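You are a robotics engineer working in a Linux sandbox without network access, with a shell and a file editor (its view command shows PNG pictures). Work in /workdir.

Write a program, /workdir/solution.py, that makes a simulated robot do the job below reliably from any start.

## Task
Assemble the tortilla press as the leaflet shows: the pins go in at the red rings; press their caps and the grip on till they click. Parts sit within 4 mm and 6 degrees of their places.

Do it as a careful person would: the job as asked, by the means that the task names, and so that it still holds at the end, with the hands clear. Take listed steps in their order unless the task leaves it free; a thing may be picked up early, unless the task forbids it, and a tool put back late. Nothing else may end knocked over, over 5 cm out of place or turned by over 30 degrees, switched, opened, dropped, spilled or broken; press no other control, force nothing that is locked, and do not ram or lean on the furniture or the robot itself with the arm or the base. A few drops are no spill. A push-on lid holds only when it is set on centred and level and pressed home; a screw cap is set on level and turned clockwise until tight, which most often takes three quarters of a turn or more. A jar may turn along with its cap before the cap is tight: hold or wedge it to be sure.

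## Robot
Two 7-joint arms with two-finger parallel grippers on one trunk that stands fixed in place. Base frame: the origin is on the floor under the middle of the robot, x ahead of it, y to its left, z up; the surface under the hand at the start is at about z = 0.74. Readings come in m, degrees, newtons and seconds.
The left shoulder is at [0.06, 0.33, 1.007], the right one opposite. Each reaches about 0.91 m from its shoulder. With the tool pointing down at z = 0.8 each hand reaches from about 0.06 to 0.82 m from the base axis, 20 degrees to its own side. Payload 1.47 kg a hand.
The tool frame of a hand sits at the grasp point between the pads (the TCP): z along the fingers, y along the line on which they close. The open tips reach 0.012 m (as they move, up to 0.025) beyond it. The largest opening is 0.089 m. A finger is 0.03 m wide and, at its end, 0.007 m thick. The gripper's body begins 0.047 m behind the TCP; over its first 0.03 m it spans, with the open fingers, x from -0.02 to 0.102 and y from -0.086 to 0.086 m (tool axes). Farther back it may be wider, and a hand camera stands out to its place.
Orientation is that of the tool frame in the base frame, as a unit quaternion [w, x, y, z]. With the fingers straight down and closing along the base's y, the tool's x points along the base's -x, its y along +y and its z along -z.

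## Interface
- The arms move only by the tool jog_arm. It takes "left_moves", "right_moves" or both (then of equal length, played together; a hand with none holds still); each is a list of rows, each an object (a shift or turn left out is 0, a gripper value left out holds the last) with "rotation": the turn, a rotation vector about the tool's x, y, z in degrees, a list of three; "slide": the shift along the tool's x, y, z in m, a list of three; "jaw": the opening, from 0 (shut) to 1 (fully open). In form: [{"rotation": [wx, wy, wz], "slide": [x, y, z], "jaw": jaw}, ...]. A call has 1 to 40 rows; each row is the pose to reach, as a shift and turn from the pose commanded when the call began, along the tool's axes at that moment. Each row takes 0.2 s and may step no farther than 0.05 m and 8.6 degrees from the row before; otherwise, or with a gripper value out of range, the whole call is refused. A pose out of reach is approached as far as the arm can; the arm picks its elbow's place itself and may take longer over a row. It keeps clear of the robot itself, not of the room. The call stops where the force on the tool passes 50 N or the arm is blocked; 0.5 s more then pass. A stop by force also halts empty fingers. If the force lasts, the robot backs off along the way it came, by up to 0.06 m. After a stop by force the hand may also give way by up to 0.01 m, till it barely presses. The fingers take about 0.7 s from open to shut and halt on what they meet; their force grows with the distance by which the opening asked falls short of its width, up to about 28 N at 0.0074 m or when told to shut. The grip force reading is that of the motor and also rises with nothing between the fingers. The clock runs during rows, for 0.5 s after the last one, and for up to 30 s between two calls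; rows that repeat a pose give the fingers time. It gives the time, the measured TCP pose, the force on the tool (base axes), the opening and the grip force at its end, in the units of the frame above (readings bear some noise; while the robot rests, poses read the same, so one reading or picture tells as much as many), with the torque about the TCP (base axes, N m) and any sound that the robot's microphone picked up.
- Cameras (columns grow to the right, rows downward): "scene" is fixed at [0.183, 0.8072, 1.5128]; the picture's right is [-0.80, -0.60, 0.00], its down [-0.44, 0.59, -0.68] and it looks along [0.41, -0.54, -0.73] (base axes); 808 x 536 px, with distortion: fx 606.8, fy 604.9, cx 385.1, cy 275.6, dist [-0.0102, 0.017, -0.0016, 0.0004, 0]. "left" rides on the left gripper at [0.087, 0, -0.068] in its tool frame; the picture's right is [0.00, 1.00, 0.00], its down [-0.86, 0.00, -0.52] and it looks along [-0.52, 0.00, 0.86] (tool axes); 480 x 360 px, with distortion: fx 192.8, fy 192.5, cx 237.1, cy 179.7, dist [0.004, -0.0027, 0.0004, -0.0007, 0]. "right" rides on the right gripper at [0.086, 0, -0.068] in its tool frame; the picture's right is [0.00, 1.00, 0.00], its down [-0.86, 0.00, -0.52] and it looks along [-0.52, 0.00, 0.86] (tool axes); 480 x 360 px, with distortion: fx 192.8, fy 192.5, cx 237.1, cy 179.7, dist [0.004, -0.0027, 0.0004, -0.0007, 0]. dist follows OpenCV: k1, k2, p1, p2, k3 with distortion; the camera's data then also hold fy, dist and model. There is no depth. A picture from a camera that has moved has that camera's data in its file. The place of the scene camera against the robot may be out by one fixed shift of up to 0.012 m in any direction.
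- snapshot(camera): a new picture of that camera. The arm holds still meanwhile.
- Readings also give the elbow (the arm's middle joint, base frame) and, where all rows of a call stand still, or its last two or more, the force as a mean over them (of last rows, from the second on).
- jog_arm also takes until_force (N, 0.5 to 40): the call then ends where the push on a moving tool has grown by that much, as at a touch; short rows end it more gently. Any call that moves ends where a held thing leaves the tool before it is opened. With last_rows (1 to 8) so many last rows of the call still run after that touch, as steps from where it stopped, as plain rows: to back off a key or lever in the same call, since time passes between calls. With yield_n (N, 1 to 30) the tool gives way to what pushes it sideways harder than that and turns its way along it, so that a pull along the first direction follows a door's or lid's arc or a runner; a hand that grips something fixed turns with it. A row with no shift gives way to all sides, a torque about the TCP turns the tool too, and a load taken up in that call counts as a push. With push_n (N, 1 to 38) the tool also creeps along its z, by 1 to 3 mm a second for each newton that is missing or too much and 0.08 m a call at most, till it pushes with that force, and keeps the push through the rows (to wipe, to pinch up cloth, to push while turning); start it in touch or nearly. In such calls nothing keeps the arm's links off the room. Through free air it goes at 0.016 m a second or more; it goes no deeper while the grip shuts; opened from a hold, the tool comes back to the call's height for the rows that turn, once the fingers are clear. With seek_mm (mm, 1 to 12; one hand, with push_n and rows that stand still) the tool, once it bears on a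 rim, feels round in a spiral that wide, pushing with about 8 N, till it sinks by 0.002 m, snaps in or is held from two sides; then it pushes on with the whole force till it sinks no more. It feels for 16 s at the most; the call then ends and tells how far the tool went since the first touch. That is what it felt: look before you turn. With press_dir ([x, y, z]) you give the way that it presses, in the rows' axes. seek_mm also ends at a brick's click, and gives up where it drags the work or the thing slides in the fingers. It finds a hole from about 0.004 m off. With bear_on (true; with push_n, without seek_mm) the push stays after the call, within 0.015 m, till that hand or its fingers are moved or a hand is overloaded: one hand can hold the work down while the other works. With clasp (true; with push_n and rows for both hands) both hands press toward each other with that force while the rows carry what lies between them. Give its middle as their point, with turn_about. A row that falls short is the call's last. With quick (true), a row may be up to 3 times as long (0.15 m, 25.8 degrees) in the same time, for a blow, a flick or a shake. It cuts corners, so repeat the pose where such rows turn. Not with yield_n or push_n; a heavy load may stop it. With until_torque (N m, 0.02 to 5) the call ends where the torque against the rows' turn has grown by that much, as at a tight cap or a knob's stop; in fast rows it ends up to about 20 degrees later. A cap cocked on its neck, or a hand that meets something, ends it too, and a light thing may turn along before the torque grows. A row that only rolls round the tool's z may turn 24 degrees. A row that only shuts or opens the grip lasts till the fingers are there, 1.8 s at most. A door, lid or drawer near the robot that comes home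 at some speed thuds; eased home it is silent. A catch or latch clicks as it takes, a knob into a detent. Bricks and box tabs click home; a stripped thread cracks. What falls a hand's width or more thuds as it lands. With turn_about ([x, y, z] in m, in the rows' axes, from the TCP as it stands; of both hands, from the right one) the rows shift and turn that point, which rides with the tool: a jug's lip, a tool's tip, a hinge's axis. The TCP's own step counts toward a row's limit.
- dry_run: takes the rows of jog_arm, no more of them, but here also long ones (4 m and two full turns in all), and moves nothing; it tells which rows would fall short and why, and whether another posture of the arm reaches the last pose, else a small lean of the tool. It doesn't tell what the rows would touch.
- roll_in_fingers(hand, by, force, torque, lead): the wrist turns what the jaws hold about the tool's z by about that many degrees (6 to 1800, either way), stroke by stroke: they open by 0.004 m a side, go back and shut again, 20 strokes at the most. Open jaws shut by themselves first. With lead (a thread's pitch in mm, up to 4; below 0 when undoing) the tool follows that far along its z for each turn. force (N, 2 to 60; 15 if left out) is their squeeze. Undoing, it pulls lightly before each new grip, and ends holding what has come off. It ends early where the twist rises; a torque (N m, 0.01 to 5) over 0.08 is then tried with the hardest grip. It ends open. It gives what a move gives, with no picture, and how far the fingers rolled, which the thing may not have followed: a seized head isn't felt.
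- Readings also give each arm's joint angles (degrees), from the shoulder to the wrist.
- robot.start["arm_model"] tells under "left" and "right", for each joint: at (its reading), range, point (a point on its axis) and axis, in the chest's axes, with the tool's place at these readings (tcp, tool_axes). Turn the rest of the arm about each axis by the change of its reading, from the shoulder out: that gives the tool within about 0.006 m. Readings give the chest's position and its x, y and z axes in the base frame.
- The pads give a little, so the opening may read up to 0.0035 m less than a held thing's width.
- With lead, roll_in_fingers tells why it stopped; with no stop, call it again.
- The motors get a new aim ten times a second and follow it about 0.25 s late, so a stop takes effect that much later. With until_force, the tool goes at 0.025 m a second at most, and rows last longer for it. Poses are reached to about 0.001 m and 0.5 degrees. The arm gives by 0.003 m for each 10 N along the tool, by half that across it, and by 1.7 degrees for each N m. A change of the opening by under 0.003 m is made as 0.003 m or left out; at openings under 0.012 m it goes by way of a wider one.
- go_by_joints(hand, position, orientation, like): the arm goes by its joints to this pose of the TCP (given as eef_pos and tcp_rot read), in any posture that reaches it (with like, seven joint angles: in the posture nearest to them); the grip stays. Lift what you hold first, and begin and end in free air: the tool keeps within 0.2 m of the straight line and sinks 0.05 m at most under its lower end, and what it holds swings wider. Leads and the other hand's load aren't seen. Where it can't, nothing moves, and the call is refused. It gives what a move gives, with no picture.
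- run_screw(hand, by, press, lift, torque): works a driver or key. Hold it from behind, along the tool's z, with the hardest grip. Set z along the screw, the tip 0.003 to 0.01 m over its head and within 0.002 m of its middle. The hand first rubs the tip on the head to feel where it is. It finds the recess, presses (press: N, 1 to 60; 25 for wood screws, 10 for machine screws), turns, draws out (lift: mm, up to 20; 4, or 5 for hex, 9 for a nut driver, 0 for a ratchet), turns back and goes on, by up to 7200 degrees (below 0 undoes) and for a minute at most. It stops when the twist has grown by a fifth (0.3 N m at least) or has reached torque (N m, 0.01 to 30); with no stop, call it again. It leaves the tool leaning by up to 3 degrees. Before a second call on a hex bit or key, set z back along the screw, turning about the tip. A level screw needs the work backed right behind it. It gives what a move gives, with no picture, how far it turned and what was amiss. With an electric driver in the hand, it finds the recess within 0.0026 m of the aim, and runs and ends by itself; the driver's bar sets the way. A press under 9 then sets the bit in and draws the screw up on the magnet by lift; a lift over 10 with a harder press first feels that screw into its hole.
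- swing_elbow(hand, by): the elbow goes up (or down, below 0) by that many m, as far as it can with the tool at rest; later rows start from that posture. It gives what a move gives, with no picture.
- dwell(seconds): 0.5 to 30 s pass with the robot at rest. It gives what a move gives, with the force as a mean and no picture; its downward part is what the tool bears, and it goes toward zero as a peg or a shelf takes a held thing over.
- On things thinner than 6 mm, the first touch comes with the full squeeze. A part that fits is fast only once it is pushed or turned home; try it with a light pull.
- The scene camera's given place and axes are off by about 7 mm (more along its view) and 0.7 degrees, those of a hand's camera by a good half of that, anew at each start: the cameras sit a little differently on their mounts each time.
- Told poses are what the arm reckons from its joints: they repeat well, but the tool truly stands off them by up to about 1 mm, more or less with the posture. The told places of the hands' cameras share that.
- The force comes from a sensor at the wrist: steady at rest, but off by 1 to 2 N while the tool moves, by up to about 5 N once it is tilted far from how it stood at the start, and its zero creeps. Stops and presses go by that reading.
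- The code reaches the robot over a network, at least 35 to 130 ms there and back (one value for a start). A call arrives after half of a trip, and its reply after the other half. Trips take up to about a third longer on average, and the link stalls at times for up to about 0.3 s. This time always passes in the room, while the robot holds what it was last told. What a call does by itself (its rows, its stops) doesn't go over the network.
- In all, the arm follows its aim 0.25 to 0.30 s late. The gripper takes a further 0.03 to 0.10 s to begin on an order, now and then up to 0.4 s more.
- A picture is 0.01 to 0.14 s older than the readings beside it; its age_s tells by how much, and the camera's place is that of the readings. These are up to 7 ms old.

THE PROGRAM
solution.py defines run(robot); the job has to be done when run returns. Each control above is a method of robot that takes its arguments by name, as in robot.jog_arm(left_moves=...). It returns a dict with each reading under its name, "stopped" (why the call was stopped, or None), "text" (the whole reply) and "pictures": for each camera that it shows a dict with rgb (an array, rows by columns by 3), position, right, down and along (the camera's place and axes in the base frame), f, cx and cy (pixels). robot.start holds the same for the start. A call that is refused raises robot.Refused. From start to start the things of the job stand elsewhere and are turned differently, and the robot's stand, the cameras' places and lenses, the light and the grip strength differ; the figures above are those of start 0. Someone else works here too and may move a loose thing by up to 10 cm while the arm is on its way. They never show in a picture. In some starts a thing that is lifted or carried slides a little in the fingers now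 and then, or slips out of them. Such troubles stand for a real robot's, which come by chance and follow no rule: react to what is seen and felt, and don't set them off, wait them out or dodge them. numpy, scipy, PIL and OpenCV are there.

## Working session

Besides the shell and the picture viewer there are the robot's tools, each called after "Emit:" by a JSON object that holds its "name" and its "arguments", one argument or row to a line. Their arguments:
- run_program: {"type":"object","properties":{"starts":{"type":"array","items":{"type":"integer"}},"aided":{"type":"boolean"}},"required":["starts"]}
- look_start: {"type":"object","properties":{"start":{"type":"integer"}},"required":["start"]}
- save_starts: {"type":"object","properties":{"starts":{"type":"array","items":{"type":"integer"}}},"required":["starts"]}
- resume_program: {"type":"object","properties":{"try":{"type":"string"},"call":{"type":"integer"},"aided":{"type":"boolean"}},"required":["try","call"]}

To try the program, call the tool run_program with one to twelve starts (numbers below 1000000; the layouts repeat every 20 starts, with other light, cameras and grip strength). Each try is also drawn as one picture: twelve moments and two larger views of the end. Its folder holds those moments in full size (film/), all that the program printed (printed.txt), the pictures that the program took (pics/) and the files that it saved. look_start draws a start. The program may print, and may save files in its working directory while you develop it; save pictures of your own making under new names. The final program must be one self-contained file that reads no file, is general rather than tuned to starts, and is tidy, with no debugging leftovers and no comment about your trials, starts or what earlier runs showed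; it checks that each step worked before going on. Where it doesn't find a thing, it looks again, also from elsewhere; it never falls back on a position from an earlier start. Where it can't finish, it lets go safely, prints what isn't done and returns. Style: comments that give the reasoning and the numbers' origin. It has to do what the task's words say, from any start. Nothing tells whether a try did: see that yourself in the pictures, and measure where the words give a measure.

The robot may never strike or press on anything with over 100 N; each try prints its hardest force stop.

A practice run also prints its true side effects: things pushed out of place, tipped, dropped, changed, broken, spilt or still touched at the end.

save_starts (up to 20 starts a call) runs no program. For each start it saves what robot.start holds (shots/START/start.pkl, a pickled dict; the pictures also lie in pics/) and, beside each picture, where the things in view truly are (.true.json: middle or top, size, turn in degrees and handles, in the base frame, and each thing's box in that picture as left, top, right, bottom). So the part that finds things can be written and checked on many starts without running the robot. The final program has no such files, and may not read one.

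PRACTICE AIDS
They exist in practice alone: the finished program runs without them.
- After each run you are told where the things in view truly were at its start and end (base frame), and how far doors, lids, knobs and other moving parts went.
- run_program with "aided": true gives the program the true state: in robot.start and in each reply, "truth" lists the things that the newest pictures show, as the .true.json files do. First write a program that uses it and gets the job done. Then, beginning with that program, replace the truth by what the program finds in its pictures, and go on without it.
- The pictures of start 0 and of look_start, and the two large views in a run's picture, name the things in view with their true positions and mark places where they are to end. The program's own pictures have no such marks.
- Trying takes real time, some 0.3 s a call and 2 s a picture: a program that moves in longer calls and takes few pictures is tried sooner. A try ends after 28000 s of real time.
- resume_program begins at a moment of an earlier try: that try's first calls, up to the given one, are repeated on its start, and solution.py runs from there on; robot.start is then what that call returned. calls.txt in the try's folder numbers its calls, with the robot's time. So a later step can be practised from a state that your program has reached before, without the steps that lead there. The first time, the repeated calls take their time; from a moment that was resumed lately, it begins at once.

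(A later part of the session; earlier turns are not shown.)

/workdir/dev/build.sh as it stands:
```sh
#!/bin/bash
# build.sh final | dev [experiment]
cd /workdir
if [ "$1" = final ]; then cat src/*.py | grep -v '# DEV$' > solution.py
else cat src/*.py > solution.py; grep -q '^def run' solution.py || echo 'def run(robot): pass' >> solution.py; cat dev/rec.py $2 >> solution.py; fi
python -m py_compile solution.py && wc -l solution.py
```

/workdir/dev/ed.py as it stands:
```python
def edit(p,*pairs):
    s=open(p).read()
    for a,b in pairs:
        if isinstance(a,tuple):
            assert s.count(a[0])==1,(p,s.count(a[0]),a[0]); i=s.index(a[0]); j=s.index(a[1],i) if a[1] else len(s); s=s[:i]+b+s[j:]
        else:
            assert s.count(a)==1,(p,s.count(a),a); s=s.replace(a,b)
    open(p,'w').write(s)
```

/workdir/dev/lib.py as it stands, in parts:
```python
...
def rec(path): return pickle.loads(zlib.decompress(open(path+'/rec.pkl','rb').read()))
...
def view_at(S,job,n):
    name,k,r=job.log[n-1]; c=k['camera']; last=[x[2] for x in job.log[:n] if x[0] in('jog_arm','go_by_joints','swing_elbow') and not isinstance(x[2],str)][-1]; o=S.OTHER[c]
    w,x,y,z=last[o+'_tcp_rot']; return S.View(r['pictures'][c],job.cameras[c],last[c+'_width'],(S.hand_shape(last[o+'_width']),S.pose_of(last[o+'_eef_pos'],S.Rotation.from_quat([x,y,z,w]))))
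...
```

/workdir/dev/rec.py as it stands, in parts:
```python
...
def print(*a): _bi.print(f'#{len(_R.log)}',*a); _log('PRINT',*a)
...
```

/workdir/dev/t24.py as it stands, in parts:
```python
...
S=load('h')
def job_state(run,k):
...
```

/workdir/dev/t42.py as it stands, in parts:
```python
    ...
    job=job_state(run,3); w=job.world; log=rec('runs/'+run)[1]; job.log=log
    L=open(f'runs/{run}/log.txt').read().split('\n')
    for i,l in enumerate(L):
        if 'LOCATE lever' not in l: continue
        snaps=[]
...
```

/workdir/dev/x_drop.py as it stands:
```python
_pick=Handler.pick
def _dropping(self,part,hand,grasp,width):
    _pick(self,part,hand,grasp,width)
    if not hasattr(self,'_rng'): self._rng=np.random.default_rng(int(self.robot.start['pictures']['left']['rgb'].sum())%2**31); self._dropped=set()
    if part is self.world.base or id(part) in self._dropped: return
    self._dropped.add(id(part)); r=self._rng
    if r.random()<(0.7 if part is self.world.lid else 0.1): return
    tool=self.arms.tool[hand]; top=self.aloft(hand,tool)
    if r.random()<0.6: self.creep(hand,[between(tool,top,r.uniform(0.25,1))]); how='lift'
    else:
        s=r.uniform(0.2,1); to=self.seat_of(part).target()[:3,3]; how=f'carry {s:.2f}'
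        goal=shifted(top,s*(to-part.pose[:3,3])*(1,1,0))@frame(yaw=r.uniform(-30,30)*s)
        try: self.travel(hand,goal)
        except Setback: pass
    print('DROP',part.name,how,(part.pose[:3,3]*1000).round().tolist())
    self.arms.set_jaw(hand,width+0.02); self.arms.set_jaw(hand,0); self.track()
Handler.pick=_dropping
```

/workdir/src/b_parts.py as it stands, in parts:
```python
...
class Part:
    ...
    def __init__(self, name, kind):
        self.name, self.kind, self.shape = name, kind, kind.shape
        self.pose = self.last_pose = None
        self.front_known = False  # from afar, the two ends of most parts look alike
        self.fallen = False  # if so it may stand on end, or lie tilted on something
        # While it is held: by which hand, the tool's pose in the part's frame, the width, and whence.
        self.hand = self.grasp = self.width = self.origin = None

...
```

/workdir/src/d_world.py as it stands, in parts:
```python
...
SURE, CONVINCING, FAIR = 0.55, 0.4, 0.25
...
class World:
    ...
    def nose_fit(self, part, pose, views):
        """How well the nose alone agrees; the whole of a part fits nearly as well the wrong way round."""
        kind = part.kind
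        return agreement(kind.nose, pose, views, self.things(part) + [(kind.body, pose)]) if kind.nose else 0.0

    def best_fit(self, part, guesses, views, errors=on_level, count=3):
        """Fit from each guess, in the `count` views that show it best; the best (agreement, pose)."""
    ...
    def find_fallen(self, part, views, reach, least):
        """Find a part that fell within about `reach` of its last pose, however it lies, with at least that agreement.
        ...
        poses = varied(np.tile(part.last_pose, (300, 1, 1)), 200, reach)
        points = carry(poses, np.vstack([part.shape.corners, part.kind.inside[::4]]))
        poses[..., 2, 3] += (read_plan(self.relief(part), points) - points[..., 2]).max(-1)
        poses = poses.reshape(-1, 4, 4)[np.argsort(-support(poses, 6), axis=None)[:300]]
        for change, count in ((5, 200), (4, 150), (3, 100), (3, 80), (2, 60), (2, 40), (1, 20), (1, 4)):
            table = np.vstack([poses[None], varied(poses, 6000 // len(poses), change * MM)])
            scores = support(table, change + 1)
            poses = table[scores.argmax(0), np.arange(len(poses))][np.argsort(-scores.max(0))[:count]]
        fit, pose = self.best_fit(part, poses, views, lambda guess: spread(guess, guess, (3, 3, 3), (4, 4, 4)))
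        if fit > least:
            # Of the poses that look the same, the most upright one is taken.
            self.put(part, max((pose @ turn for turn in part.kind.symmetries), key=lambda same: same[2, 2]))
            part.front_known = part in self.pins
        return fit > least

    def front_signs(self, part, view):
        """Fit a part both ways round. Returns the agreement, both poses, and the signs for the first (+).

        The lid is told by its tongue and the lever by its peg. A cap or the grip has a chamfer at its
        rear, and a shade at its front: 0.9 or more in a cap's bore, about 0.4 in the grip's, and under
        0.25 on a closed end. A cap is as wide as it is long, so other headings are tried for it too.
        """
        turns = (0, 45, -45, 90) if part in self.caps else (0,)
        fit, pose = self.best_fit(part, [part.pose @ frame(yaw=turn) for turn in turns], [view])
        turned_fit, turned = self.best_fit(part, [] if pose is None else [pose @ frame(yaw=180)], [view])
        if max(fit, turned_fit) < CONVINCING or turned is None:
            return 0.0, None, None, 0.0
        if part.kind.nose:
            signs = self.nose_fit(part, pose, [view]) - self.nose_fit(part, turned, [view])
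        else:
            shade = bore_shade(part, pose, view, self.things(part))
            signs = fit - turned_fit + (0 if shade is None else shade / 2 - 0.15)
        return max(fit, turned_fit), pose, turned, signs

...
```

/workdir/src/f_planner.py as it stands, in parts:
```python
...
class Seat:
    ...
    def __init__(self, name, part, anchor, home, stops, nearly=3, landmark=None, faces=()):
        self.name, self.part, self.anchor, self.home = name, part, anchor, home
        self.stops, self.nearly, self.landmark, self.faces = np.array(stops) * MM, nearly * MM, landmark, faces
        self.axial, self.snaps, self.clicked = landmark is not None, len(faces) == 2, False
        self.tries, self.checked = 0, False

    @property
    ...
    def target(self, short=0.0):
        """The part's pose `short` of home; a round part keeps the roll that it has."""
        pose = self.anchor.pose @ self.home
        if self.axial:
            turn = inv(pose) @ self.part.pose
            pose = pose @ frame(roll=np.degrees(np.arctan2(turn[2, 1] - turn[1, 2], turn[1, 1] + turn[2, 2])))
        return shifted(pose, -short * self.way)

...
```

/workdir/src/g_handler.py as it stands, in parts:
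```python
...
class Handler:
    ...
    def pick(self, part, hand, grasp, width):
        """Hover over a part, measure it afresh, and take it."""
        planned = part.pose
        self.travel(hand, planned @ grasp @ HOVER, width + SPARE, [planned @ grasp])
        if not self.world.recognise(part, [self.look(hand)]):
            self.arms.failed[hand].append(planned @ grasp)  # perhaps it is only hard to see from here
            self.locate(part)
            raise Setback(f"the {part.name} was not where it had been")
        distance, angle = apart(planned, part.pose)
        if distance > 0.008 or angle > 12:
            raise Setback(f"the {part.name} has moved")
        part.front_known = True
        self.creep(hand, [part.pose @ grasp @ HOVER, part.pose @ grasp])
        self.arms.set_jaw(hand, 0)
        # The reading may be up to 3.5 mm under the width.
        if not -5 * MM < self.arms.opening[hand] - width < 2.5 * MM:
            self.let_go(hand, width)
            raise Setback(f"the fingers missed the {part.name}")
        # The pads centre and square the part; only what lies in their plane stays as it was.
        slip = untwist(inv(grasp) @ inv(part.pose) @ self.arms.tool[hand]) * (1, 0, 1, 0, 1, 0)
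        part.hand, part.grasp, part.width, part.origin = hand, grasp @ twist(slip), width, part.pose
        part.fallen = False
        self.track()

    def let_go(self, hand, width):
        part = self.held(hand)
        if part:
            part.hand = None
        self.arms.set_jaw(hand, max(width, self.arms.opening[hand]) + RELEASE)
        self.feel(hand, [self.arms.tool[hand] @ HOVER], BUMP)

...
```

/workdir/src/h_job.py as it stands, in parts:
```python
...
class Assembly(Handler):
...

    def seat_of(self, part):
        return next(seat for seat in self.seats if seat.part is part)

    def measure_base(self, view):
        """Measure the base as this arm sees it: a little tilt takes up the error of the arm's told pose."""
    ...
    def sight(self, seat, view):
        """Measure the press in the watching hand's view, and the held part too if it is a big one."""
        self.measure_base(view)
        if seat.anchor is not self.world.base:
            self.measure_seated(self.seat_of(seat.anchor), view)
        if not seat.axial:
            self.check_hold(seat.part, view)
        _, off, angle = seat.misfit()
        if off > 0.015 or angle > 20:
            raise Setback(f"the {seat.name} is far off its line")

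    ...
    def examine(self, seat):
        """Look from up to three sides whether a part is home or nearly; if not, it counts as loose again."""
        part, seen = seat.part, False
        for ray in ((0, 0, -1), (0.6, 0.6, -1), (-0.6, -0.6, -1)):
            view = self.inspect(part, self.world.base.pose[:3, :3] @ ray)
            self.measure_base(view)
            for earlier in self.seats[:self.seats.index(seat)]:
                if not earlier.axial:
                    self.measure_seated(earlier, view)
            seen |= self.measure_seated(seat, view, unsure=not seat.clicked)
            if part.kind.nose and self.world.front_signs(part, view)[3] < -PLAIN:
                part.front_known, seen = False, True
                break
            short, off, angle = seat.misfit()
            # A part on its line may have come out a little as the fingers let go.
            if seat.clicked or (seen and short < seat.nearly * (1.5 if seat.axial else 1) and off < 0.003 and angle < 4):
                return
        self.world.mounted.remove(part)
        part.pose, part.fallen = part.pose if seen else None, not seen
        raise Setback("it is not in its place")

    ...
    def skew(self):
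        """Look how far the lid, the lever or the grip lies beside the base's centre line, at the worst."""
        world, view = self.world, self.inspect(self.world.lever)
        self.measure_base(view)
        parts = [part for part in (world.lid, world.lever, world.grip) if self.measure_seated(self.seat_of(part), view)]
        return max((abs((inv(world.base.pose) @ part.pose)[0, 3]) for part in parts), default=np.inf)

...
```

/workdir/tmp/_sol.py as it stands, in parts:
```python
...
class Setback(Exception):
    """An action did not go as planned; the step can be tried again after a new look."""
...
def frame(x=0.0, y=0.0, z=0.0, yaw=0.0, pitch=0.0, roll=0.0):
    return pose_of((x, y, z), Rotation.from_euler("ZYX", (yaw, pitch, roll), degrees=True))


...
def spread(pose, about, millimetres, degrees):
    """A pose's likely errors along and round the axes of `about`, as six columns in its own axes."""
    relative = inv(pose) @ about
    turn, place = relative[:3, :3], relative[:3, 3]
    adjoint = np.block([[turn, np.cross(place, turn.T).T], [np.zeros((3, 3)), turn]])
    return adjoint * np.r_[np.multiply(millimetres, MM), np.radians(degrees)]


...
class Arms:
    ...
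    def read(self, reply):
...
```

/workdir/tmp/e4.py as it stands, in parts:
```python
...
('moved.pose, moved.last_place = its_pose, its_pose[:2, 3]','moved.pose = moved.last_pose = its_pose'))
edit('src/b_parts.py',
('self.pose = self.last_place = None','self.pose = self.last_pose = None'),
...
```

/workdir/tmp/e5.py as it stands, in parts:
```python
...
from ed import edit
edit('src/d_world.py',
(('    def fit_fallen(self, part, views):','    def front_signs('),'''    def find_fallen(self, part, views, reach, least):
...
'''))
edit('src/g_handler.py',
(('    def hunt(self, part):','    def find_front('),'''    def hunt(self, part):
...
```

```bash
cd /workdir && cat > tmp/e1.py <<'E'
import sys; sys.path.insert(0,'dev')
from ed import edit
edit('src/b_parts.py',
("""        self.pose = self.last_pose = None
        self.front_known""","""        self.pose = self.last_pose = self.seat = None
        self.front_known"""))
edit('src/f_planner.py',
("""        self.tries, self.checked = 0, False
""","""        self.tries, self.checked, part.seat = 0, False, self
"""))
edit('src/d_world.py',
("""        fit, pose = self.best_fit(part, poses, views, lambda guess: spread(guess, guess, (3, 3, 3), (4, 4, 4)))
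        if fit > least:
""","""        # In their own seats the edges of the lid and the lever run along known ones, and so are not stray.
        poses = [*poses, *(part.seat.target() @ frame(yaw=turn) for turn in (0, 180) if part.kind.nose)]
        fit, pose = self.best_fit(part, poses, views, lambda guess: spread(guess, guess, (3, 3, 3), (4, 4, 4)))
        fit += self.nose_fit(part, pose, views) / 4 if fit else 0
        if fit > least:
"""),
("""        if max(fit, turned_fit) < CONVINCING or turned is None:
""","""        if max(fit, turned_fit) < (FAIR if part.fallen and part.kind.nose else CONVINCING) or turned is None:
"""))
edit('src/g_handler.py',
("""            self.let_go(hand, width)
            raise Setback(f"the fingers missed""","""            self.let_go(hand, width)
            part.pose = None if part.fallen else part.pose
            raise Setback(f"the fingers missed"""))
edit('src/h_job.py',
("""    def seat_of(self, part):
        return next(seat for seat in self.seats if seat.part is part)

""",""),
("self.seat_of(seat.anchor)","seat.anchor.seat"),
("self.seat_of(part)","part.seat"))
E
python tmp/e1.py; grep -n "seat_of" src/*.py dev/rec.py dev/x_*.py; cat > dev/t43.py <<'E'
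# find_fallen over the recorded drops of a run
import sys,re; sys.path.insert(0,'dev')
from t24 import *
for run in sys.argv[1:]:
    job=job_state(run,3); w=job.world; log=rec('runs/'+run)[1]; job.log=log
    L=open(f'runs/{run}/log.txt').read().split('\n'); last=None
    for i,l in enumerate(L):
        if 'DROP' in l: last=np.array(eval(l[l.index('['):]))/1000
        if 'LOCATE lever' not in l: continue
        snaps=[]
        for x in L[i+1:]:
            if ' snap ' in x: snaps.append(int(x.split()[1]))
            if 'FALLEN' in x: res=x.strip(); break
        views=[view_at(S,job,n) for n in snaps[:3]]; part=w.lever; part.pose=None; part.fallen=True
        part.last_pose=part.seat.target().copy(); part.last_pose[:3,3]=last
        r=w.find_fallen(part,views,0.035,S.CONVINCING)
        print(run,snaps,r,r and ((part.pose[:3,3]*1000).round(),S.Rotation.from_matrix(part.pose[:3,:3]).as_euler('ZYX',degrees=True).round()),res[:70],flush=True)
E
python dev/t43.py 017_start62 017_start69 017_start60 2>&1 | cut -c1-220
```

```text
dev/x_drop.py:11:        s=r.uniform(0.2,1); to=self.seat_of(part).target()[:3,3]; how=f'carry {s:.2f}'
017_start62 [123, 126, 132] True (array([563., 158., 817.]), array([-96.,  -0.,  -0.])) FALLEN False 0.035
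017_start62 [190, 196, 203] True (array([563., 157., 818.]), array([-96.,  -0.,  -0.])) FALLEN False 0.035
017_start62 [237, 244, 250] True (array([563., 158., 818.]), array([-96.,   0.,  -0.])) FALLEN True 0.035 [562.0, 172.5, 850.5] ypr [-96.0, 66.0, 0.0] 0.45
017_start69 [122, 125, 128] True (array([551., 128., 840.]), array([-87.,  -0., -13.])) FALLEN True 0.035 [551.1, 127.8, 839.7] ypr [-87.0, -0.0, -13.0] 0.52
017_start69 [143, 146, 149] True (array([564., 122., 828.]), array([-93., -10., -22.])) FALLEN True 0.035 [564.2, 121.9, 827.6] ypr [-93.0, -10.0, -22.0] 0.64
017_start69 [164, 167, 170] True (array([560., 149., 814.]), array([-86.,  -5.,   1.])) FALLEN True 0.035 [560.0, 148.3, 814.1] ypr [-87.0, -7.0, 1.0] 0.51
017_start69 [176, 179, 182] True (array([561., 151., 816.]), array([-87.,  -1.,  -0.])) FALLEN False 0.035
017_start69 [221, 227, 230] True (array([560., 149., 816.]), array([-87.,  -5.,   1.])) FALLEN True 0.035 [559.7, 149.5, 815.9] ypr [-87.0, -4.0, 1.0] 0.53
017_start60 [139, 142, 145] True (array([642., 122., 788.]), array([-99.,  -1.,   0.])) FALLEN True 0.035 [641.6, 121.0, 786.6] ypr [-99.0, -3.0, 0.0] 0.65
017_start60 [161, 164, 167] True (array([573., 180., 837.]), array([-94.,  -2., -11.])) FALLEN True 0.035 [573.2, 180.1, 836.5] ypr [-95.0, -2.0, -11.0] 0.57
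017_start60 [182, 185, 188] True (array([572., 181., 836.]), array([-94.,  -3., -11.])) FALLEN True 0.035 [572.1, 181.4, 836.4] ypr [-94.0, -2.0, -11.0] 0.6
```

```bash
cd /workdir && sed -i 's/self.seat_of(part)/part.seat/' dev/x_drop.py && cat src/a_geometry.py src/e_arms.py; awk 'length>120{print FILENAME": "FNR": "length}' src/*.py; python -m pyflakes --version 2>/dev/null
```

```text
"""Assemble a tortilla press with two arms.

The leaflet's order is: lid on the base, pin through the short posts, its cap, lever between the
tall posts, pin through them, its cap, grip on the lever's peg. Pins enter at the red rings.

Every part has a model made of convex solids. It is found by its colour and outline, then measured
by fitting the model's edges to the pictures of the hand cameras. Grasps are not fixed: they are
chosen from many, by reach and clearance, both where the part lies and where it is to go. Each step
ends with a look at its result, and is repeated from the state that this look shows if it failed.

Poses are 4 x 4 matrices in metres, angles are degrees, and model dimensions are millimetres.
"""
import contextlib
import copy
import itertools
from functools import cached_property, lru_cache

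import cv2
import numpy as np
from numpy.linalg import inv, norm
from scipy.spatial import ConvexHull
from scipy.spatial.transform import Rotation

MM = 1e-3
BENCH = 0.74  # height of the work surface, from the task
UP = np.array([0.0, 0.0, 1.0])
SIDE = {"left": 1, "right": -1}
OTHER = {"left": "right", "right": "left"}


class Setback(Exception):
    """An action did not go as planned; the step can be tried again after a new look."""


# ---------------------------------------------------------------------------------------- geometry

def unit(v):
    return v / np.maximum(norm(v, axis=-1, keepdims=True), 1e-12)


def ramp(value, zero, one):
    """0 at `zero`, 1 at `one`, linear between them and constant outside."""
    return np.clip((value - zero) / (one - zero), 0, 1)


def wrap(angle):
    return (angle + 180) % 360 - 180


def pose_of(place, rotation):
    pose = np.tile(np.eye(4), (*np.shape(place)[:-1], 1, 1))
    pose[..., :3, :3], pose[..., :3, 3] = rotation.as_matrix(), place
    return pose


def frame(x=0.0, y=0.0, z=0.0, yaw=0.0, pitch=0.0, roll=0.0):
    return pose_of((x, y, z), Rotation.from_euler("ZYX", (yaw, pitch, roll), degrees=True))


def twist(step):
    """The pose for a shift and a rotation vector (in radians), as six numbers."""
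    return pose_of(step[..., :3], Rotation.from_rotvec(step[..., 3:]))


def untwist(pose):
    return np.r_[pose[:3, 3], Rotation.from_matrix(pose[:3, :3]).as_rotvec()]


def carry(pose, points):
    """Points as seen from outside one pose, or outside each of a stack of poses."""
    if pose.ndim == 2:
        return points @ pose[:3, :3].T + pose[:3, 3]
    return points @ np.swapaxes(pose[..., :3, :3], -1, -2) + pose[..., None, :3, 3]


def shifted(pose, by):
    moved = pose.copy()
    moved[..., :3, 3] += by
    return moved


def apart(a, b):
    """Distance and angle between two poses."""
    step = untwist(inv(a) @ b)
    return norm(step[:3]), np.degrees(norm(step[3:]))


def between(a, b, share):
    return a @ twist(share * untwist(inv(a) @ b))


def heading(vector):
    return np.degrees(np.arctan2(vector[..., 1], vector[..., 0]))


def box(xs, ys, zs):
    return np.array(list(itertools.product(xs, ys, zs)), float) * MM


def rod(stations, sides, axis=0, at=(0, 0, 0)):
    """A prism or cone along one axis, from (place on the axis, width across flats) pairs."""
    angles = (np.arange(sides) + 0.5) * 2 * np.pi / sides
    ring = np.c_[np.cos(angles), np.sin(angles)] / 2 / np.cos(np.pi / sides)
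    corners = np.vstack([np.c_[np.full(sides, place), ring * width] for place, width in stations])
    return (np.roll(corners, axis, axis=1) + at) * MM


class Shape:
    """A union of convex solids, with points along its edges for edge fitting and clearance tests.

    `circles` are holes and painted rings on upright faces: (centre, outward normal, diameter).
    """

    def __init__(self, solids, circles=(), spacing=4 * MM):
        self.solids = solids
        self.corners = np.vstack(solids)
        self.low, self.high = self.corners.min(0), self.corners.max(0)
        hulls = [ConvexHull(solid) for solid in solids]
        planes = [np.unique(hull.equations.round(6), axis=0) for hull in hulls]
        self.planes = np.vstack(planes)
        self.first_plane = np.cumsum([0] + [len(p) for p in planes[:-1]])
        rows = [row for index, hull in enumerate(hulls) for row in self._edges(hull, index, spacing)]
        for centre, normal, diameter in circles:
            across = np.cross(normal, UP)
            for angle in np.arange(16) * np.pi / 8:
                out = UP * np.cos(angle) + across * np.sin(angle)
                rows.append(np.r_[(centre + out * diameter / 2) * MM, np.cross(normal, out),
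                                  normal, normal, 1, diameter * MM * np.pi / 16, -1])
        rows = np.array(rows)
        self.points, self.tangents, self.normal_a, self.normal_b = np.split(rows[:, :12], 4, axis=1)
        self.sharp, self.lengths, self.solid_of = rows[:, 12] > 0, rows[:, 13], rows[:, 14].astype(int)
        # An evenly spread rank for each point, to thin them out in far views (golden ratio steps).
        self.rank = np.arange(len(rows)) * 0.618034 % 1

    @staticmethod
    def _edges(hull, index, spacing):
        for facet, corners in enumerate(hull.simplices):
            for opposite, neighbour in enumerate(hull.neighbors[facet]):
                a, b = hull.equations[facet, :3], hull.equations[neighbour, :3]
                if neighbour < facet or a @ b > 0.9995:
                    continue
                start, end = hull.points[np.delete(corners, opposite)]
                length = norm(end - start)
                count = max(1, int(length / spacing))
                sharp = a @ b < 0.85  # facets of round parts show only on the outline
                for share in (np.arange(count) + 0.5) / count:
                    yield np.r_[start + share * (end - start), (end - start) / length, a, b, sharp,
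                                length / count, index]

    def distance(self, points):
        """Distance of points from the shape, negative inside; beside a corner it errs low."""
        heights = points @ self.planes[:, :3].T + self.planes[:, 3]
        return np.maximum.reduceat(heights, self.first_plane, axis=-1).min(-1)

    def near(self, points, within):
        """Like distance, but only up to `within`, which spares the work for far points."""
        close = ((points > self.low - within) & (points < self.high + within)).all(-1)
        result = np.full(close.shape, within)
        if close.any():
            result[close] = np.minimum(self.distance(points[close]), within)
        return result

    def hides(self, eye, points, grown=0.0):
        """Whether the line from each point to the eye passes through the shape."""
        height = points @ self.planes[:, :3].T + self.planes[:, 3] - grown
        rate = (eye - points) @ self.planes[:, :3].T
        crossing = -height / np.where(rate == 0, 1e-12, rate)
        enter = np.maximum.reduceat(np.where(rate < 0, crossing, 0), self.first_plane, axis=1)
        leave = np.minimum.reduceat(np.where(rate < 0, 1, crossing), self.first_plane, axis=1)
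        return (np.maximum(enter, 0) < np.minimum(leave, 1)).any(1)


def gap(shape, pose, obstacles, within=0.03):
    """The least distance between a shape and (shape, pose) obstacles, counted up to `within`."""
    least = within
    for other, other_pose in obstacles:
        relative = inv(other_pose) @ pose
        corners = carry(relative, shape.corners)
        if (corners.min(0) > other.high + within).any() or (corners.max(0) < other.low - within).any():
            continue
        least = min(least, other.near(np.vstack([corners, carry(relative, shape.points)]), within).min(),
                    shape.near(carry(inv(relative), other.points), within).min())
    return least


def corner_gaps(shape, poses, obstacles, within=0.01):
    """A quick, hopeful version of gap for many poses at once, from the shape's corners alone."""
    corners = carry(poses, shape.corners)
    low, high = corners.reshape(-1, 3).min(0, initial=9), corners.reshape(-1, 3).max(0, initial=-9)
    least = np.full(poses.shape[:-2], within)
    for other, pose in obstacles:
        span = carry(pose, other.corners)
        if (span.min(0) < high + within).all() and (span.max(0) > low - within).all():
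            least = np.minimum(least, other.near(carry(inv(pose), corners), within).min(-1))
    return least


def cheapest(costs, extra, limit=np.inf, slack=0.0):
    """The least sum of a table of costs and a slow `extra(*index) -> (cost, result)`, and its result.

    Once there is a result, entries that could beat it by no more than `slack` are passed over.
    """
    best = limit, None
    for flat in np.argsort(costs, axis=None):
        index = np.unravel_index(flat, costs.shape)
        if costs[index] + slack * (best[1] is not None) >= best[0]:
            break
        cost, result = extra(*index)
        if costs[index] + cost < best[0]:
            best = costs[index] + cost, result
    return best

# -------------------------------------------------------------------------------------------- arms

FINGERS_DOWN = np.diag([-1.0, 1, -1, 1])  # with the camera looking along x


def tool_at(place, spin=0.0, lean=(0.0, 0.0)):
    """A tool pose: fingers down, the camera facing `spin`, then leant by a rotation vector's x and y."""
    turn = Rotation.from_rotvec([*lean, 0], degrees=True) * Rotation.from_euler("z", spin, degrees=True)
    return pose_of(place, turn) @ FINGERS_DOWN


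def spin_and_lean(tool):
    fingers = tool[:3, 2]
    lean = unit(np.cross(-UP, fingers))[:2] * np.degrees(np.arccos(np.clip(-fingers[2], -1, 1)))
    return heading((inv(tool_at((0, 0, 0), 0, lean)) @ tool)[:, 0] * (1, -1, 1, 1)), lean


def shoulder(hand):
    return np.array([0.06, 0.33 * SIDE[hand], 1.007])


def posture(hand, tools):
    """Estimate the shoulder-to-wrist distance, the last joint's angle, the wrist and the raised elbow.

    Lengths are those of robot.start["arm_model"]: upper arm 0.298, forearm 0.351 with its axis 13
    degrees off that line, and the wrist 0.247 behind the TCP and 0.076 beside the tool's axis.
    """
    axis = tools[..., :3, 2]
    flange = tools[..., :3, 3] - 0.247 * axis - shoulder(hand)

    def across(vector):
        return vector - (vector * axis).sum(-1, keepdims=True) * axis

    def rising(vector, pitch):
        return np.concatenate([unit(vector[..., :2]) * np.cos(pitch), np.sin(pitch)], -1)

    outward = offset = unit(across(flange))
    for _ in range(3):
        wrist = flange - 0.076 * offset
        span = norm(wrist, axis=-1, keepdims=True)
        bend = np.arccos(np.clip((span ** 2 + 0.351 ** 2 - 0.298 ** 2) / (2 * span * 0.351), -1, 1))
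        pitch = np.arcsin(wrist[..., 2:] / span) - bend
        # The elbow swings a little to keep the wrist outward.
        offset = unit(across(rising(wrist, pitch - np.radians(13))) + 0.35 * outward)
    roll = np.arctan2((tools[..., :3, 1] * offset).sum(-1), (tools[..., :3, 0] * offset).sum(-1))
    elbow = wrist - 0.351 * rising(wrist, pitch)
    return span[..., 0], SIDE[hand] * np.degrees(roll), wrist + shoulder(hand), elbow + shoulder(hand)


def limb(hand, tools):
    """Points along the camera, the hand and the forearm."""
    wrist, elbow = (point[..., None, :] for point in posture(hand, tools)[2:])
    on_hand = carry(tools, np.array([(0.08, 0, -0.08), (0, 0, -0.09), (0, 0, -0.17), (0, 0, -0.25)]))
    return np.concatenate([on_hand, wrist + (elbow - wrist) * np.c_[[0, 0.25, 0.5, 0.75, 1]]], -2)


class Arms:
    """The robot's readings and its plain moves."""

    def __init__(self, robot):
        self.robot = robot
        self.tool, self.opening, self.force, self.roll = {}, {}, {}, {}
        self.failed = {hand: [] for hand in SIDE}  # poses that proved out of reach
        self.clicked = False
        self.read(robot.start)

    def read(self, reply):
        for hand in SIDE:
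            w, x, y, z = reply[f"{hand}_tcp_rot"]
            self.tool[hand] = pose_of(reply[f"{hand}_eef_pos"], Rotation.from_quat([x, y, z, w]))
            self.opening[hand] = reply[f"{hand}_width"]
            self.force[hand] = np.array(reply.get(f"{hand}_mean force", reply[f"{hand}_force"]))
            self.roll[hand] = reply[f"{hand}_joint angles"][6]
        self.clicked |= any(sound in str(reply.get("heard")) for sound in ("snap", "click"))
        return reply.get("stopped")

    def strain(self, hand, tools):
        """A cost for poses near the end of the reach (0.649) or of the last joint, or far from upright."""
        span, roll = posture(hand, tools)[:2]
        lean = np.degrees(np.arccos(np.clip(-tools[..., 2, 2], -1, 1)))
        cost = 1.5 * ramp(span, 0.55, 0.635) ** 2 + ramp(np.abs(roll), 110, 168) ** 2 + 0.4 * (lean / 45) ** 2
        out = (span > 0.635) | (span < 0.27) | (np.abs(roll) > 168) | (lean > 56)
        for pose in self.failed[hand]:
            out |= norm(tools[..., :3, :] - pose[:3], axis=-2) @ (1, 1, 1, 6) < 0.9
        return np.where(out, np.inf, cost)

    def rows(self, hand, poses):
        rows, last = [], np.zeros(3)
        for pose in poses:
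            step = untwist(inv(self.tool[hand]) @ pose)
            turn = np.degrees(step[3:])
            last = min((turn, turn - 360 * unit(turn)), key=lambda option: norm(option - last))
            rows.append({"slide": step[:3].tolist(), "rotation": last.tolist()})
        return rows

    def follow(self, hand, waypoints, opening=None, pace=0.035, **options):
        """Go through the waypoints at `pace` metres a row. Returns why the move stopped, or None."""
        poses, last = [], self.tool[hand]
        for waypoint in waypoints:
            distance, angle = apart(last, waypoint)
            count = int(max(distance / pace, angle / 7.5)) + 1
            poses += [between(last, waypoint, (k + 1) / count) for k in range(count)]
            last = waypoint
        while poses:
            chunk, poses = poses[:30], poses[30:]
            rows = self.rows(hand, chunk + chunk[-1:] * 2)  # repeated rows let the arm settle
            if opening is not None:
                rows[0]["jaw"] = float(np.clip(opening / OPEN, 0, 1))
            stopped = self.read(self.robot.jog_arm(**{f"{hand}_moves": rows}, **options))
            distance, angle = apart(self.tool[hand], chunk[-1])
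            if stopped or distance > 0.01 or angle > 5:
                return stopped or "the arm fell short"
        return None

    def set_jaw(self, hand, opening):
        self.read(self.robot.jog_arm(**{f"{hand}_moves": [{"jaw": float(np.clip(opening / OPEN, 0, 1))}] * 2}))

    def shift_both(self, shifts):
        """Shift the aim of each hand, in the base frame, and read the forces at rest."""
        count = int(max(map(norm, shifts.values())) / 0.005) + 1
        moves = {f"{hand}_moves": [{"slide": (self.tool[hand][:3, :3].T @ shift * min(1, k / count)).tolist()}
                                   for k in range(1, count + 4)] for hand, shift in shifts.items()}
        return self.read(self.robot.jog_arm(**moves))

    def reaches(self, hand, waypoints):
        if len(waypoints) > 40:  # the most that one call takes
            waypoints = waypoints[1:-4:2] + waypoints[-4:]
        reply = self.robot.dry_run(**{f"{hand}_moves": self.rows(hand, waypoints)})
        return "fall short" not in reply["text"]

    def raise_elbow(self, hand):
        self.read(self.robot.swing_elbow(hand=hand, by=0.2))

    def reset_posture(self, hand):
        """Long turns make the elbow drift inward: bring it up and a little out again, in free air."""
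        tool = self.tool[hand]
        bearing = -SIDE[hand] * heading(tool[:3, 3] - shoulder(hand))
        x, y, z, w = Rotation.from_matrix(tool[:3, :3]).as_quat()
        like = [float(bearing - 20), 20, 25, 100, -10, 75, float(posture(hand, tool)[1])]
        with contextlib.suppress(self.robot.Refused):
            self.read(self.robot.go_by_joints(hand=hand, position=tool[:3, 3].tolist(), orientation=[w, x, y, z],
                                              like=like))

    def arc(self, hand, start, goal, contrary=False):
        """Poses from one to the other, spinning the way round that suits the last joint, or the contrary one."""
        (spin, lean), (end_spin, end_lean) = spin_and_lean(start), spin_and_lean(goal)
        expected = SIDE[hand] * (posture(hand, goal)[1] - self.roll[hand])
        turn = expected + wrap(end_spin - spin - expected)
        turn -= 360 * np.sign(turn) * contrary
        count = int(max(norm(goal[:3, 3] - start[:3, 3]) / 0.03, (abs(turn) + norm(end_lean - lean)) / 13)) + 1
        return [tool_at(start[:3, 3] + share * (goal[:3, 3] - start[:3, 3]), spin + share * turn,
                        lean + share * (end_lean - lean)) for share in np.linspace(0, 1, count + 1)]

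src/h_job.py: 274: 121
```

```bash
cd /workdir && cat > tmp/e1.py <<'E'
import sys; sys.path.insert(0,'dev')
from ed import edit
edit('src/h_job.py',
("""            if seat.clicked or (seen and short < seat.nearly * (1.5 if seat.axial else 1) and off < 0.003 and angle < 4):
""","""            near = short < seat.nearly * (1.5 if seat.axial else 1)
            if seat.clicked or (seen and near and off < 0.003 and angle < 4):
"""))
E
python tmp/e1.py; dev/build.sh final; python - <<'E'
import ast,re,collections
src=open('/workdir/solution.py').read(); t=ast.parse(src)
words=collections.Counter(re.findall(r'[A-Za-z_]\w*',re.sub(r'#.*','',src)))
for n in ast.walk(t):
    if isinstance(n,(ast.FunctionDef,ast.ClassDef)) and words[n.name]<2 and not n.name.startswith('__'): print('unused def',n.name)
    if isinstance(n,ast.Name) and isinstance(n.ctx,ast.Store) and words[n.id]<2: print('unused name',n.id,n.lineno)
    if isinstance(n,ast.Attribute) and isinstance(n.ctx,ast.Store) and words[n.attr]<2: print('unused attr',n.attr,n.lineno)
    if isinstance(n,ast.FunctionDef):
        loads={m.id for m in ast.walk(n) if isinstance(m,ast.Name) and isinstance(m.ctx,ast.Load)}
        for m in ast.walk(n):
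            if isinstance(m,ast.Name) and isinstance(m.ctx,ast.Store) and m.id not in loads and m.id!='_': print('unused local',n.name,m.id,m.lineno)
        for a in n.args.args:
            if a.arg not in loads and a.arg not in('self','_'): print('unused arg',n.name,a.arg)
E
dev/build.sh dev
```

```text
2395 solution.py
unused local observe table 1763
unused local observe table 1764
unused local observe table 1765
unused local observe table 1767
2469 solution.py
```

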